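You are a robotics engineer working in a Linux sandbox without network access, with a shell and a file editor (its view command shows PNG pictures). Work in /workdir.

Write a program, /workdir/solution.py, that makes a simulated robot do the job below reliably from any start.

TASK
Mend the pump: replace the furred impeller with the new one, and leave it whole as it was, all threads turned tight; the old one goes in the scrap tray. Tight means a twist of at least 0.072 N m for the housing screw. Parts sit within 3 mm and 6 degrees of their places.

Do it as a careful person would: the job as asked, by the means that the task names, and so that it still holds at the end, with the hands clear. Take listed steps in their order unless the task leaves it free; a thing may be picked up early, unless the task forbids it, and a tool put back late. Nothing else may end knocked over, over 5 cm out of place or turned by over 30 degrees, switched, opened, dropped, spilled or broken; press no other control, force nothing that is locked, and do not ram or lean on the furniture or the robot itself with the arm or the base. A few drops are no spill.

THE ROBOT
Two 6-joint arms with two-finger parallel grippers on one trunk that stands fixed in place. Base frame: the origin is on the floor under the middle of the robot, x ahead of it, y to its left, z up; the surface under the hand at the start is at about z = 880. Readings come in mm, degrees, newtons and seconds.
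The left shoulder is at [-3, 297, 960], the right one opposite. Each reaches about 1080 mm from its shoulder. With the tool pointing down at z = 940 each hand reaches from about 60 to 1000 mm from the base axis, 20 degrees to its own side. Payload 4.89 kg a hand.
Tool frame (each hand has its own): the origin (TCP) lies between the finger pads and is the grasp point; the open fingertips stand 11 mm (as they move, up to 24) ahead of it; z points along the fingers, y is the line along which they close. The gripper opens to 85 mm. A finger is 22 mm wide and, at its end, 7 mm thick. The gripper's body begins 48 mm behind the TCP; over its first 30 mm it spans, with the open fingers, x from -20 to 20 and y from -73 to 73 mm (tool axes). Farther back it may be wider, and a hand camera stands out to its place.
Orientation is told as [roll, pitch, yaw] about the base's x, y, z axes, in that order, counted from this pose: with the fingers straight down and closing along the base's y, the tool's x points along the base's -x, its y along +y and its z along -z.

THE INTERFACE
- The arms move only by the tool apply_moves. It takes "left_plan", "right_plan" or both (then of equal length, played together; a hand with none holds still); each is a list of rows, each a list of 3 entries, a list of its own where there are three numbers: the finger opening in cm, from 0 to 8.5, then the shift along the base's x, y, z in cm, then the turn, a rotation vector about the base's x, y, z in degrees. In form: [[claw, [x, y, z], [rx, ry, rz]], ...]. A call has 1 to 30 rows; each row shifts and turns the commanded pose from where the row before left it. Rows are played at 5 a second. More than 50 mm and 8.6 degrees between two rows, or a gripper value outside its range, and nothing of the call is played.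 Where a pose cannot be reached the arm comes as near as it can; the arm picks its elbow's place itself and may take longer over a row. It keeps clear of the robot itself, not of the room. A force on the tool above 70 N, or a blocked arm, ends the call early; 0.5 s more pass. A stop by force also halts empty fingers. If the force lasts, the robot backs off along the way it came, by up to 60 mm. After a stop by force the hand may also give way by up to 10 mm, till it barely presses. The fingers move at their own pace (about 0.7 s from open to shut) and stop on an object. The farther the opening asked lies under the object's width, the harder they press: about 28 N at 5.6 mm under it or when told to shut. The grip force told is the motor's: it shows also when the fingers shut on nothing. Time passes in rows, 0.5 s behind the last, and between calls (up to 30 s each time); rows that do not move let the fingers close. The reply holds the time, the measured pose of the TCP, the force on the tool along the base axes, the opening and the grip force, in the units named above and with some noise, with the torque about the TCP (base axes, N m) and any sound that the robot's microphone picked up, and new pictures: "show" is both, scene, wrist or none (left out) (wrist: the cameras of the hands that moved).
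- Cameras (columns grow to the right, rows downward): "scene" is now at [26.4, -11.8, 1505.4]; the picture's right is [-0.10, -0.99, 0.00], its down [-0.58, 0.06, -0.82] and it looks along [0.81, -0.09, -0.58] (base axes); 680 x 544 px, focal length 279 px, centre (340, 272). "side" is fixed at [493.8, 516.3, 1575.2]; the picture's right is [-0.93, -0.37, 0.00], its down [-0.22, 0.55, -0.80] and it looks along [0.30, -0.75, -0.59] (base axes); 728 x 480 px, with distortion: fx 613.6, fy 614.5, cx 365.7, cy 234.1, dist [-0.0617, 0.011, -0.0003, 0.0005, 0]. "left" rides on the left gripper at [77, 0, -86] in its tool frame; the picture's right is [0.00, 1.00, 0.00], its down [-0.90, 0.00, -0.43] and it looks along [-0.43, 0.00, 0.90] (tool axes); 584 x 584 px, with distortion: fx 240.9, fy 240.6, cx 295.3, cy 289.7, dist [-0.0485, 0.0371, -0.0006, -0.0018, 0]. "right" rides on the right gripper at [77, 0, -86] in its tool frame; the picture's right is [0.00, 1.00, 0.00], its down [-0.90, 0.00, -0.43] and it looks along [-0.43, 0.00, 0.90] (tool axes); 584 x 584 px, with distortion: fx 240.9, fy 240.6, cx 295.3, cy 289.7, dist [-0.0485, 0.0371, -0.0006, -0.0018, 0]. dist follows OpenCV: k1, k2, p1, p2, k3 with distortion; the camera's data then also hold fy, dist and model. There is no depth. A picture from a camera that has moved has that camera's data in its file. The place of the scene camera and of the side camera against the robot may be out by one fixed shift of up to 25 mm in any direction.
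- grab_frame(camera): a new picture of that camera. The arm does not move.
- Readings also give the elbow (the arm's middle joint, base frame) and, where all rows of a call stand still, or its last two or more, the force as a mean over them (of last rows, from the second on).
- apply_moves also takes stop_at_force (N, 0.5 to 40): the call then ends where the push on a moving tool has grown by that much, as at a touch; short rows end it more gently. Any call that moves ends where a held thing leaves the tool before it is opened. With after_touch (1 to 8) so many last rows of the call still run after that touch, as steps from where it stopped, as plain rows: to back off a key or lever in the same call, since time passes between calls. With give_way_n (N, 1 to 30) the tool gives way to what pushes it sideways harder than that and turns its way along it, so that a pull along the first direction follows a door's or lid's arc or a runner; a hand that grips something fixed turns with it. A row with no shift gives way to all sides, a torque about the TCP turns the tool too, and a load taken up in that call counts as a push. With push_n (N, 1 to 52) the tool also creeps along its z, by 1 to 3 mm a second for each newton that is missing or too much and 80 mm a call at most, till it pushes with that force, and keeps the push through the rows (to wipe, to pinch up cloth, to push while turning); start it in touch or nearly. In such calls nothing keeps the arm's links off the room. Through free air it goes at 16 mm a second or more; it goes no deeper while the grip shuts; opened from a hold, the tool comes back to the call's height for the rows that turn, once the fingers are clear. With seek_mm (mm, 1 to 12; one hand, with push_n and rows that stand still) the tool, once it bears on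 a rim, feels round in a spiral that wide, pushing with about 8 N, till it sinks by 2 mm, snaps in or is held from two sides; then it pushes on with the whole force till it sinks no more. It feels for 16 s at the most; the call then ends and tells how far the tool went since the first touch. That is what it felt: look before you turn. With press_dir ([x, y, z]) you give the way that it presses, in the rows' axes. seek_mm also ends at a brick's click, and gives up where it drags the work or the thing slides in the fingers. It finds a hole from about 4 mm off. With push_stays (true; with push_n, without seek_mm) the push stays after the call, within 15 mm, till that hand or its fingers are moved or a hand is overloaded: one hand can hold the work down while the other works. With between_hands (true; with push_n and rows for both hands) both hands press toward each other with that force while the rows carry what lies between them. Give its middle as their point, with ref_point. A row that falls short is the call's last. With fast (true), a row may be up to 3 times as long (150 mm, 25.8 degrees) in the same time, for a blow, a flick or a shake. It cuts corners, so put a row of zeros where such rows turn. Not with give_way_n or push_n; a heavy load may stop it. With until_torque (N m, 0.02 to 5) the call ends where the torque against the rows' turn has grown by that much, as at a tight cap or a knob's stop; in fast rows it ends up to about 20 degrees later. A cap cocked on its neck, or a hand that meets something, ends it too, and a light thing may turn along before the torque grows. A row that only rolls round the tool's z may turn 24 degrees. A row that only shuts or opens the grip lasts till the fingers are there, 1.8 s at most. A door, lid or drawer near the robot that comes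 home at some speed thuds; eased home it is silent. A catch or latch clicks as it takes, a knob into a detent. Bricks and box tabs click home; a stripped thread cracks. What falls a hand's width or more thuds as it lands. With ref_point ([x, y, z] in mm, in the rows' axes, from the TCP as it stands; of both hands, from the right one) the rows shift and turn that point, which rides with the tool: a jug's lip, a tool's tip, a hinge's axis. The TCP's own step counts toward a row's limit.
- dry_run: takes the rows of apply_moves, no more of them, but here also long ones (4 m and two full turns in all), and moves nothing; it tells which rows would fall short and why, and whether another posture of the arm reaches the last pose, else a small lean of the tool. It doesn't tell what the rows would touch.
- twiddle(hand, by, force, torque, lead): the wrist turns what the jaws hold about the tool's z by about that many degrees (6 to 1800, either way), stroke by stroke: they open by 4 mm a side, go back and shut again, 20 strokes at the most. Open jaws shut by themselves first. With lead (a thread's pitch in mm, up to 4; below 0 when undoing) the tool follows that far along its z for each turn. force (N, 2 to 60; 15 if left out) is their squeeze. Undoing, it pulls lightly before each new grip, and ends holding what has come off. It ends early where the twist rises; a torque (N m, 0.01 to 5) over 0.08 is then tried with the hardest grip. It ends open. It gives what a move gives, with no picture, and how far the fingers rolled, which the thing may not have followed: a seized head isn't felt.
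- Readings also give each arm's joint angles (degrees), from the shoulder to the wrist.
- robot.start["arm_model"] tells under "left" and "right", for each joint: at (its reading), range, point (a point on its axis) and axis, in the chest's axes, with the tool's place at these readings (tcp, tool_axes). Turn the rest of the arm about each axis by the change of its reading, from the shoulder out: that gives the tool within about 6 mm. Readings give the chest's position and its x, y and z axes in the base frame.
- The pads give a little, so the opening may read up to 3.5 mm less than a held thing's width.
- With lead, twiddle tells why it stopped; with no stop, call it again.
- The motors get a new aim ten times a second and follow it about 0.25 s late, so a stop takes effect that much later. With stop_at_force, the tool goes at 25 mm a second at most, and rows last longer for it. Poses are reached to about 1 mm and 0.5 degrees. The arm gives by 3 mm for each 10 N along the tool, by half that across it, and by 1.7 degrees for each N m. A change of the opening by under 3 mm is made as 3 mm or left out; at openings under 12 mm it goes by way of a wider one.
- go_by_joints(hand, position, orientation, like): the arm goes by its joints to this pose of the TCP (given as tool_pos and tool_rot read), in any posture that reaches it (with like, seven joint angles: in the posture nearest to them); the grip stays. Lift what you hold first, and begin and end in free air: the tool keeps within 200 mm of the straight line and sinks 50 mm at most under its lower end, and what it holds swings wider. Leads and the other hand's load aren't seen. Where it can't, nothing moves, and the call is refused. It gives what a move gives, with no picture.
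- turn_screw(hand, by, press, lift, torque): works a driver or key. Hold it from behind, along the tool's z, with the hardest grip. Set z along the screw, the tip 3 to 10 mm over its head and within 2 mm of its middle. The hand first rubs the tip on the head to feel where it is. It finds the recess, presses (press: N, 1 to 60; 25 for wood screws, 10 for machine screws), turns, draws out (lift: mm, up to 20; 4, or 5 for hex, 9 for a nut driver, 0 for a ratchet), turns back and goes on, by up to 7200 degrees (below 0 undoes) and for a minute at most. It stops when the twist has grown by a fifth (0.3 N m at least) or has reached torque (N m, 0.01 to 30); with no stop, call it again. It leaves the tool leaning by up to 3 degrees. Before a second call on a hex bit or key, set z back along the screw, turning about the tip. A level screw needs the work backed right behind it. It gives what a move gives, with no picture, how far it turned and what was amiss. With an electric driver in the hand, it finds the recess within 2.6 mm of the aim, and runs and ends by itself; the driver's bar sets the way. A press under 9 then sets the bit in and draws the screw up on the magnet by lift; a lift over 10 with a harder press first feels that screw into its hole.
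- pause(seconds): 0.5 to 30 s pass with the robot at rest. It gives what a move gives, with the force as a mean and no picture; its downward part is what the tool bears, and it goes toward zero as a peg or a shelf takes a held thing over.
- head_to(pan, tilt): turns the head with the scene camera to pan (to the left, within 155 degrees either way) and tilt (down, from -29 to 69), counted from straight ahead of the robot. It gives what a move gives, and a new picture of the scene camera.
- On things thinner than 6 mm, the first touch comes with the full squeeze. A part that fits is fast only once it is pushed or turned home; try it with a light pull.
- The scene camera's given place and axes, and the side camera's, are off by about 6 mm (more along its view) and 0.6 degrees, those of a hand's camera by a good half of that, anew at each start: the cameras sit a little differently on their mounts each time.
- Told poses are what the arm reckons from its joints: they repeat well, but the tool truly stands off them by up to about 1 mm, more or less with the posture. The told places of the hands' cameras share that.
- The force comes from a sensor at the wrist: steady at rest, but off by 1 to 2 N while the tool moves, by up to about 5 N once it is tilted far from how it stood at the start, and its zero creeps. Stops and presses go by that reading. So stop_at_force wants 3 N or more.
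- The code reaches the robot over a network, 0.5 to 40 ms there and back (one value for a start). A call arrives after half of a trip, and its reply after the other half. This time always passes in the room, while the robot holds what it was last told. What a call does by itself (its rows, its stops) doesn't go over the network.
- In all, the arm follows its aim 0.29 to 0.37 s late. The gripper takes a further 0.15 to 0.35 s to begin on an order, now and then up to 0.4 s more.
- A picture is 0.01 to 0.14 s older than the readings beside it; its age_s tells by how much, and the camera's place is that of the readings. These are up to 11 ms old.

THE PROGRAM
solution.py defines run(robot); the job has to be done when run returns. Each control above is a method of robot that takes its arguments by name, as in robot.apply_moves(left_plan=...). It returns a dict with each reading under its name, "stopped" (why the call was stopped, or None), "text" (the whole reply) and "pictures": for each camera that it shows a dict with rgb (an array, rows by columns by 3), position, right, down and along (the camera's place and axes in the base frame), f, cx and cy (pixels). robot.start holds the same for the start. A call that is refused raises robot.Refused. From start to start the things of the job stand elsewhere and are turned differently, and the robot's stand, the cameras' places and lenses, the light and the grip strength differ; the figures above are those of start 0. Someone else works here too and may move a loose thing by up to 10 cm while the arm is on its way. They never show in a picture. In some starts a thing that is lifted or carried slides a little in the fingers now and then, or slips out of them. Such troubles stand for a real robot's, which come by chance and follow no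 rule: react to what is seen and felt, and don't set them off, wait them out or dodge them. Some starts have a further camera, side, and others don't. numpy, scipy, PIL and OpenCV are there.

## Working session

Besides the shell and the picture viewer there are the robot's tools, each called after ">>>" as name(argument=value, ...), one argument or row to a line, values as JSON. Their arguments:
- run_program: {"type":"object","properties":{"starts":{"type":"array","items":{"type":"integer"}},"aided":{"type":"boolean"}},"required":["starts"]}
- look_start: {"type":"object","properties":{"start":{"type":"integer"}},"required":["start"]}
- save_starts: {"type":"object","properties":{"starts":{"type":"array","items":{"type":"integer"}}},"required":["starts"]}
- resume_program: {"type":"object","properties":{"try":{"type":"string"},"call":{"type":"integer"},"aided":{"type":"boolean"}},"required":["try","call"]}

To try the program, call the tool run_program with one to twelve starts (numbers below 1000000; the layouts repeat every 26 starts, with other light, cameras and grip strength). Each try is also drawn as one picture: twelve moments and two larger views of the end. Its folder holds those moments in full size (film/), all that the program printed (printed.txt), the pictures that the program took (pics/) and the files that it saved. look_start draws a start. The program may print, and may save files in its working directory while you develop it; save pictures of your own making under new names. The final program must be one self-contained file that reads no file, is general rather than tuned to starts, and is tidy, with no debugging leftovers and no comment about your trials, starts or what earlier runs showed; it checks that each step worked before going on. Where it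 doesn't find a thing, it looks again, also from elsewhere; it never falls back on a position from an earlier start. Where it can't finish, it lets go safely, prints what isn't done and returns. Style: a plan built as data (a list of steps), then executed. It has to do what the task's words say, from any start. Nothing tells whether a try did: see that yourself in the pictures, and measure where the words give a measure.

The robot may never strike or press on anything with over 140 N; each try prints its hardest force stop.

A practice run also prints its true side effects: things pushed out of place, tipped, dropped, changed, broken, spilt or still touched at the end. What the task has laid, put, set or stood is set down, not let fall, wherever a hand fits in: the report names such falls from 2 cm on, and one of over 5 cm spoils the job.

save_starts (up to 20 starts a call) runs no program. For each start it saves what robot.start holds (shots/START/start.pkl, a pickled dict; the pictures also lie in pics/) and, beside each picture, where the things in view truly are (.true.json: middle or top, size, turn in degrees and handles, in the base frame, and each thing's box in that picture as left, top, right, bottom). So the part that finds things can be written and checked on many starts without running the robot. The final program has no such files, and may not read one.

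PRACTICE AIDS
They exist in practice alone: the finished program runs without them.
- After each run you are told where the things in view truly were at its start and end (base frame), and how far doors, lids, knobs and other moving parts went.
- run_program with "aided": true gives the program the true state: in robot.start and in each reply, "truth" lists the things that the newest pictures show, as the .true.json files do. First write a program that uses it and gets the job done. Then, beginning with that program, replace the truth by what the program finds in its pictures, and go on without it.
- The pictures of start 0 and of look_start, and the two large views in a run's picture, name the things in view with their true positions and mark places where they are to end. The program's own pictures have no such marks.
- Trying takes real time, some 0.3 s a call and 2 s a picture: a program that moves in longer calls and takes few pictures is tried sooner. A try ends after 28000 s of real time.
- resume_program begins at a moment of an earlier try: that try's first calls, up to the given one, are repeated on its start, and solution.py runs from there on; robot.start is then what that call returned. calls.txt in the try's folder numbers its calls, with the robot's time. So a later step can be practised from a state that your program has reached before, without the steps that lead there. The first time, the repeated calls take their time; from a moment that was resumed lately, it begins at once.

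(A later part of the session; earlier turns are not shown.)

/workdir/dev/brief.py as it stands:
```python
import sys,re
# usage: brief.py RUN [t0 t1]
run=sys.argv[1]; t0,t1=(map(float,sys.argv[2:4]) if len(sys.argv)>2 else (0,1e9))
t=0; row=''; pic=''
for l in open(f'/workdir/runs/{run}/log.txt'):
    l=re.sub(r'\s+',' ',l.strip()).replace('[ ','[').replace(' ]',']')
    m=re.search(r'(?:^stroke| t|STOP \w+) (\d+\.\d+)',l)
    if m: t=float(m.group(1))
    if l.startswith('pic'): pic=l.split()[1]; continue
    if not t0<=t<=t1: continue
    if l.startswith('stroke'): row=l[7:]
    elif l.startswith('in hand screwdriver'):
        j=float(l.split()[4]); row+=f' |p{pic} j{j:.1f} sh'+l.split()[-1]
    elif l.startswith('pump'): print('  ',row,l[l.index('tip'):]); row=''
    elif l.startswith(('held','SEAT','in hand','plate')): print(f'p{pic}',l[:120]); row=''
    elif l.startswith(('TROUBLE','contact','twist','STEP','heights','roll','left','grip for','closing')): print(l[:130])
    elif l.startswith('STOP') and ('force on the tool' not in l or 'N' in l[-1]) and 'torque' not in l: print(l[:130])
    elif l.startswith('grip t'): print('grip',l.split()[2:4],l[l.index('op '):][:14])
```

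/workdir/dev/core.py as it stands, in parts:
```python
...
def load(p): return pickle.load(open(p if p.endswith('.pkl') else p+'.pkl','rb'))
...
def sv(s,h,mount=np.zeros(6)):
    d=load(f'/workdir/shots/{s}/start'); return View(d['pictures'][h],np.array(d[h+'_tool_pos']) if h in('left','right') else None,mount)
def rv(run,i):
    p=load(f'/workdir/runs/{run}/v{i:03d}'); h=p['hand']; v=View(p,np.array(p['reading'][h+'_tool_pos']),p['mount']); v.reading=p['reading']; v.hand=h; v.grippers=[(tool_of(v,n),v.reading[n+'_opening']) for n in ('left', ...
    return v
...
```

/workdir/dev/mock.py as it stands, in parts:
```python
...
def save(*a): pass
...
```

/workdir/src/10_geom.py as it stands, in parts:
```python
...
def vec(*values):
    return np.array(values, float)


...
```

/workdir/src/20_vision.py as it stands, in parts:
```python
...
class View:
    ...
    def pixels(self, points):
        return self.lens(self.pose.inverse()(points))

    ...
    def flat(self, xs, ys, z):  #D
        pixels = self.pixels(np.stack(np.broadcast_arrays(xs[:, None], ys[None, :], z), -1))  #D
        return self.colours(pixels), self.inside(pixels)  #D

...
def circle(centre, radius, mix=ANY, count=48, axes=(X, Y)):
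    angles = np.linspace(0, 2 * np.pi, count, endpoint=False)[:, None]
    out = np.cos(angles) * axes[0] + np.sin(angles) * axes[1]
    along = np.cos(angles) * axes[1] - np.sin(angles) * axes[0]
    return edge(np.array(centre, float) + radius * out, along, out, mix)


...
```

View /tmp/a.png

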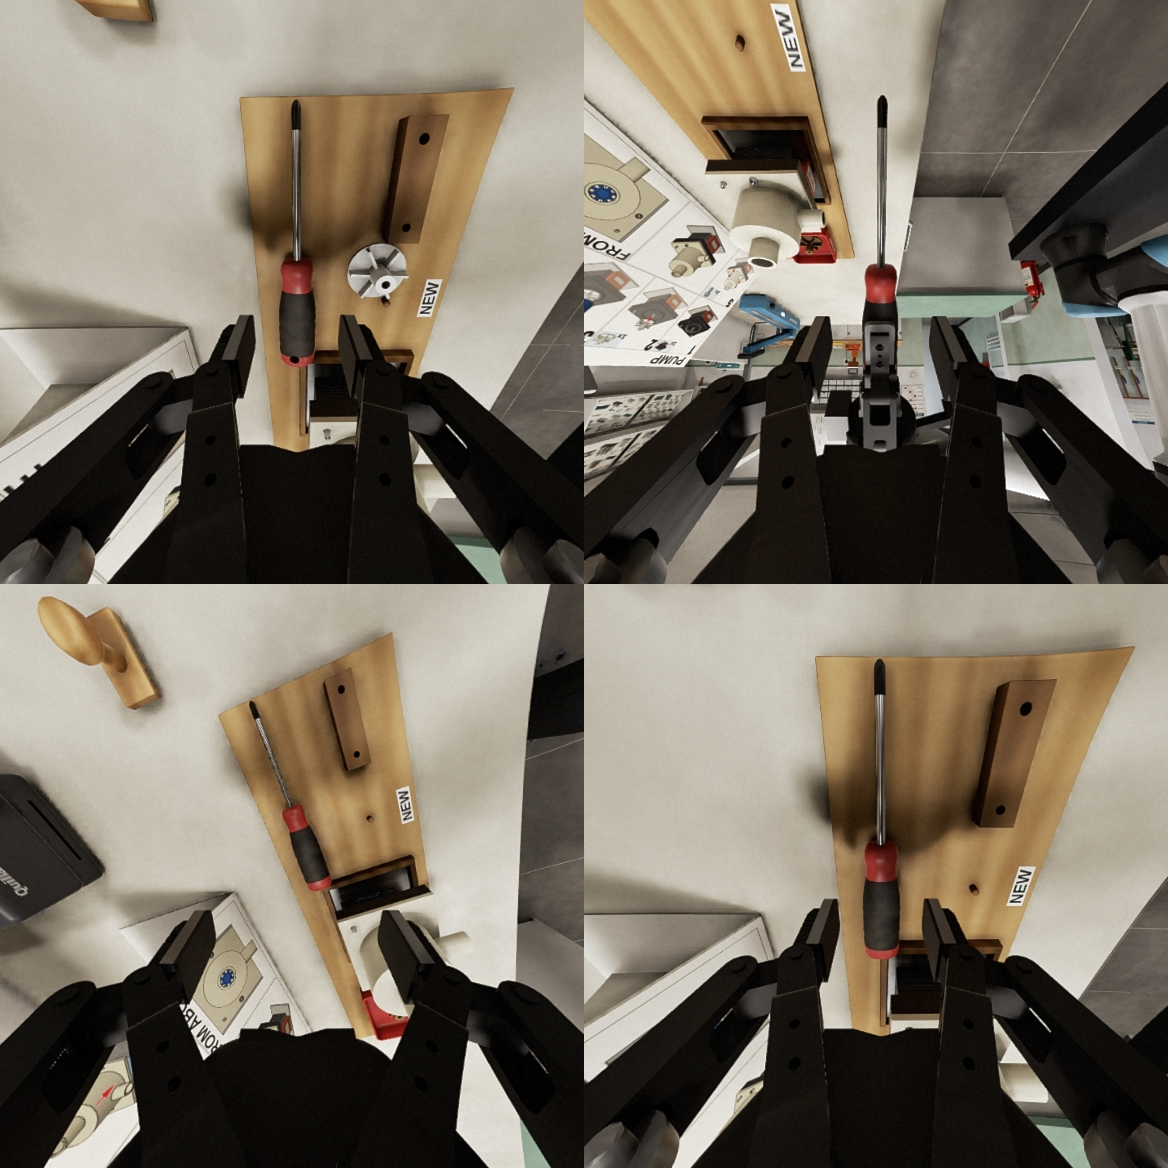

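```bash
cd /workdir && for s in 0 1 3 7 9 11; do echo == $s; python3 dev/brief.py 020_start$s | grep -E "^(grip \[|closing|roll)" | grep -vE "op (1[56]|3[12]\.[67])" | tr '\n' ';' | sed 's/grip \[//g; s/ J//g; s/closing/cl/g' | cut -c1-600; echo; grep "cross screwdriver" runs/020_start$s/log.txt | cut -c24-90| head -3; done; ls runs/020_start0/film | head -30
```

```text
== 0
'78.5', 'right'] op 33.1 27.5;cl -60.65;'99.9', 'left'] op 27.6 27.9;cl -150.69;'125.0', 'right'] op 29.2 27.6;cl -0.18;'391.2', 'left'] op 27.6 27.8;'415.9', 'right'] op 30.8 28.0;'492.4', 'right'] op 14.7 27.5;'615.0', 'right'] op 31.5 27.8;cl -150.0;'665.4', 'right'] op 29.2 27.5;cl 0.14;'967.1', 'left'] op 27.6 27.8;cl 179.83;'991.4', 'right'] op 33.1 27.8;roll 0.3;

 [855.0, -295.0, 905.0] -90.0 0 [890.0, 921.0]
== 1
'77.3', 'right'] op 27.1 29.1;cl -90.18;'96.0', 'left'] op 29.3 28.1;cl -179.82;'431.7', 'right'] op 27.1 28.4;cl -90.15;'720.8', 'left'] op 29.3 28.8;cl -179.86;'1017.3', 'right'] op 27.1 28.3;roll 0.02;

 [855.0, -145.0, 905.0] -90.0 0 [890.0, 921.0]
 [684.0, 100.0, 1164.0] -75.0 86 [1061.0, 1267.0]
== 3
'75.2', 'right'] op 27.3 22.9;cl -89.85;'95.7', 'left'] op 29.3 22.7;cl -179.85;'355.9', 'right'] op 27.3 23.2;'498.3', 'left'] op 14.7 22.9;'594.7', 'left'] op 31.9 22.6;cl -89.52;'644.1', 'left'] op 29.3 22.6;cl -179.87;'818.3', 'right'] op 26.8 23.0;cl -89.92;'838.3', 'left'] op 29.3 23.0;cl -179.85;'989.5', 'right'] op 26.8 23.3;roll -0.11;

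 [805.0, -95.0, 905.0] -90.0 0 [890.0, 921.0]
== 7
'76.4', 'right'] op 27.2 38.0;cl -90.73;'95.8', 'left'] op 29.2 37.8;cl 179.98;'381.2', 'right'] op 23.9 37.6;'479.7', 'left'] op 14.8 38.1;cl -89.93;'683.5', 'left'] op 32.4 37.8;cl -179.86;'967.6', 'right'] op 24.5 37.9;roll -0.22;

 [805.0, -95.0, 905.0] -90.0 0 [890.0, 921.0]
 [594.0, -373.0, 1164.0] -176.0 85 [1146.0, 1182.0]
 [807.0, -96.0, 903.0] -86.0 79 [877.0, 928.0]
== 9
'76.4', 'right'] op 33.6 39.1;cl -58.27;'97.3', 'left'] op 27.5 38.9;cl -148.07;'121.9', 'right'] op 29.3 38.5;cl 0.01;'351.2', 'left'] op 27.3 39.1;cl -149.94;'371.7', 'right'] op 29.3 38.4;cl 0.46;'489.1', 'left'] op 27.5 38.6;'645.0', 'right'] op 14.8 39.1;'720.3', 'right'] op 31.9 38.6;cl -150.17;'770.2', 'right'] op 29.3 38.9;cl -0.11;'1085.4', 'left'] op 27.3 38.1;cl 179.46;'1109.7', 'right'] op 32.8 39.0;roll 1.77;

 [855.0, -195.0, 905.0] -90.0 0 [890.0, 921.0]
 [678.0, -98.0, 1164.0] -54.0 87 [1061.0, 1267.0]
 [594.0, 366.0, 1162.0] -177.0 118 [1136.0, 1188.0]
== 11
'77.5', 'right'] op 33.3 28.5;cl -60.16;'98.5', 'left'] op 27.5 29.0;cl -150.05;'123.8', 'right'] op 29.2 28.5;cl 0.17;'386.6', 'left'] op 27.5 28.6;'411.6', 'right'] op 30.9 28.7;cl -149.65;'657.1', 'right'] op 29.2 28.5;cl -0.39;'944.6', 'left'] op 27.5 28.4;cl 179.45;'968.4', 'right'] op 33.3 28.7;roll 0.38;

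 [905.0, -295.0, 905.0] -90.0 0 [890.0, 921.0]
00_0s.png
01_67s.png
02_103s.png
03_132s.png
04_189s.png
05_259s.png
06_360s.png
07_486s.png
08_668s.png
09_781s.png
10_909s.png
11_1013s.png
```

```bash
cd /workdir && cp -r src /tmp/src_020 && cat dev/ed.py && python3 - <<'E'
import sys; sys.path.insert(0,'dev')
from core import *
ims=[]
for s in (0,2,4,9,13,24):
    d=load(f'/workdir/shots/{s}/start'); v=sv(s,'scene'); im=v.rgb.copy()
    import json,glob
    T={t['name']:t for f in glob.glob(f'shots/{s}/pics/*.true.json') for t in json.load(open(f))['things']}
    h=T['pump housing']['centre']; P=vec(h[0]+9,h[1],880)
    for q in ((-30,500,0),(-250,500,0),(150,500,0),(-30,700,0),(-250,0,0),(-30,-440,0)):
        cv2.circle(im,tuple(int(a) for a in v.pixels(P+q)),3,(255,0,255),-1)
    ims.append(im[100:480,40:640])
Image.fromarray(np.vstack([np.hstack(ims[i:i+2]) for i in (0,2,4)])).save('/tmp/a.png')
E
```

```text
def sub(path, pairs):
    path='/workdir/src/'+path
    s=open(path).read()
    for a,b in pairs:
        assert s.count(a)==1, (path, s.count(a), a)
        s=s.replace(a,b)
    open(path,'w').write(s)
def between(path, a, b, new):
    path='/workdir/src/'+path
    s=open(path).read(); i=s.index(a); j=s.index(b,i) if b else len(s)
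    open(path,'w').write(s[:i]+new+s[j:])
```

View /tmp/a.png

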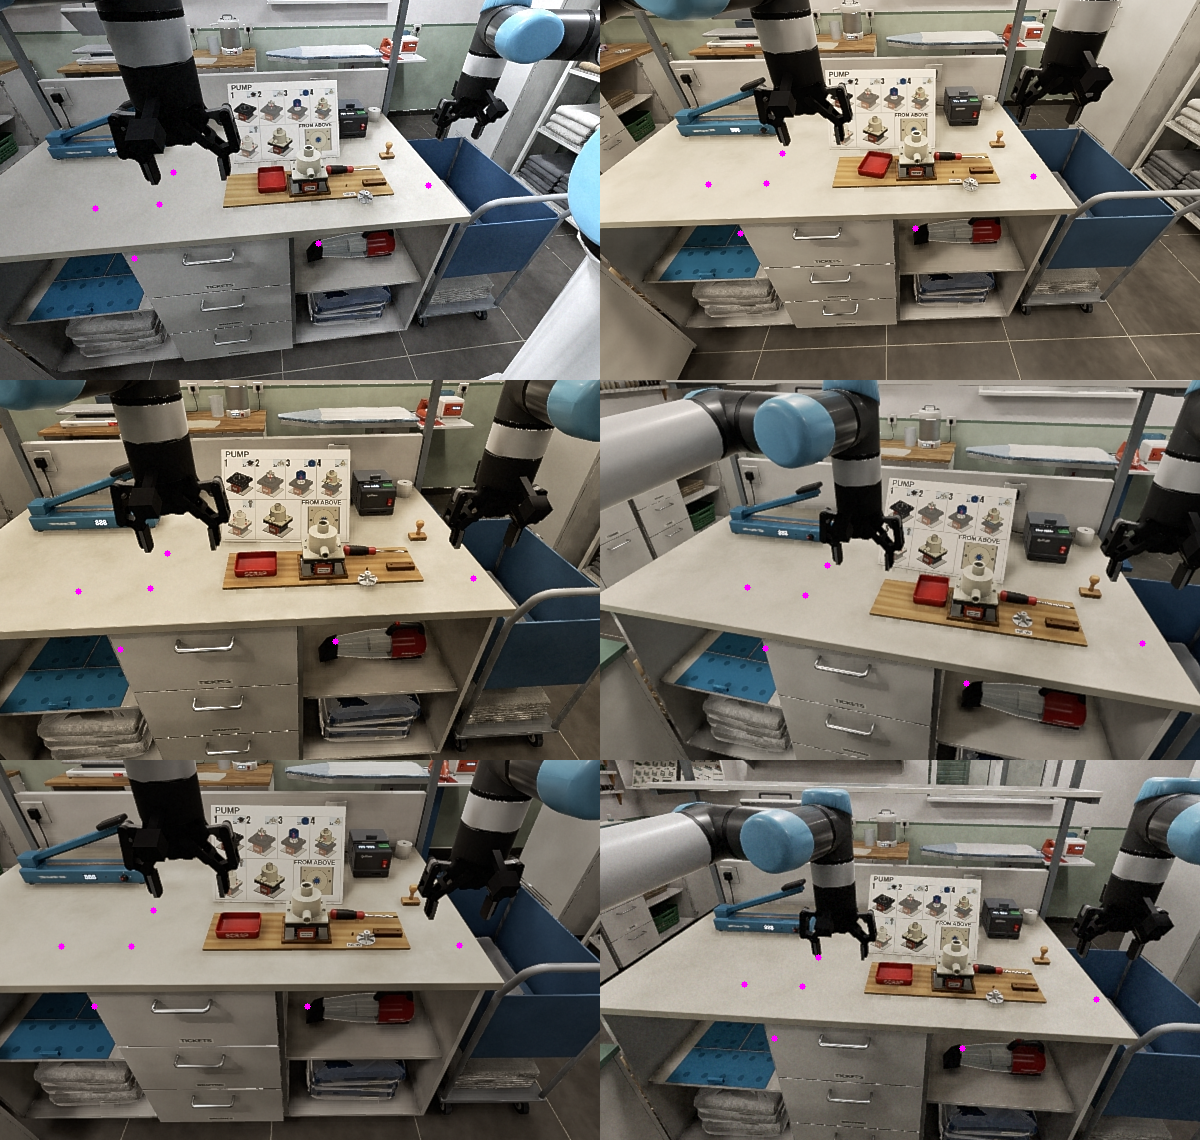

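```bash
cd /workdir && python3 - <<'E'
import sys; sys.path.insert(0,'dev')
from core import *
import json,glob
ims=[]
for run,i in (('020_start0',1),('020_start4',4),('020_start7',1),('020_start1',4)):
    v=rv(run,i); s=run.split('start')[1]
    T={t['name']:t for f in glob.glob(f'shots/{s}/pics/*.true.json') for t in json.load(open(f))['things']}
    h=T['pump housing']['centre']; P=vec(h[0]+9,h[1],880)
    xs=np.arange(350,-350,-2.)+P[0]; ys=np.arange(600,-600,-2.)+P[1]
    im,ins=v.flat(xs,ys,880.); im=(np.clip(im,0,255)*ins[...,None]).astype(np.uint8)
    for x in range(-300,301,100):
        r=int((350-x)/2); im[r,::4]=(255,0,255); cv2.putText(im,str(x),(0,r),0,0.4,(255,255,0))
    for y in range(-500,501,100): im[::4,int((600-y)/2)]=(255,0,255)
    ims.append(im)
Image.fromarray(np.vstack([np.hstack(ims[i:i+2]) for i in (0,2)])).save('/tmp/a.png')
E
grep -h "^place" runs/020_start*/log.txt | sort | uniq -c | head -20
```

```text
      2 place housing [-135.    0.  -10.]
      1 place housing [-135.   52.  -10.]
      1 place housing [-135.   54.  -10.]
      1 place housing [-135.   60.  -10.]
      1 place housing [-135.   62.  -10.]
      2 place housing [-137.    0.  -10.]
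      1 place housing [-137.   54.  -10.]
      1 place housing [-137.  -86.  -10.]
      4 place strainer [-129.  130.  -10.]
      1 place strainer [-129.  150.  -10.]
      1 place strainer [-129.  154.  -10.]
      1 place strainer [-129.  156.  -10.]
      1 place strainer [-129.  160.  -10.]
      1 place strainer [-129.  164.  -10.]
      1 place strainer [-141. -214.  -10.]
```

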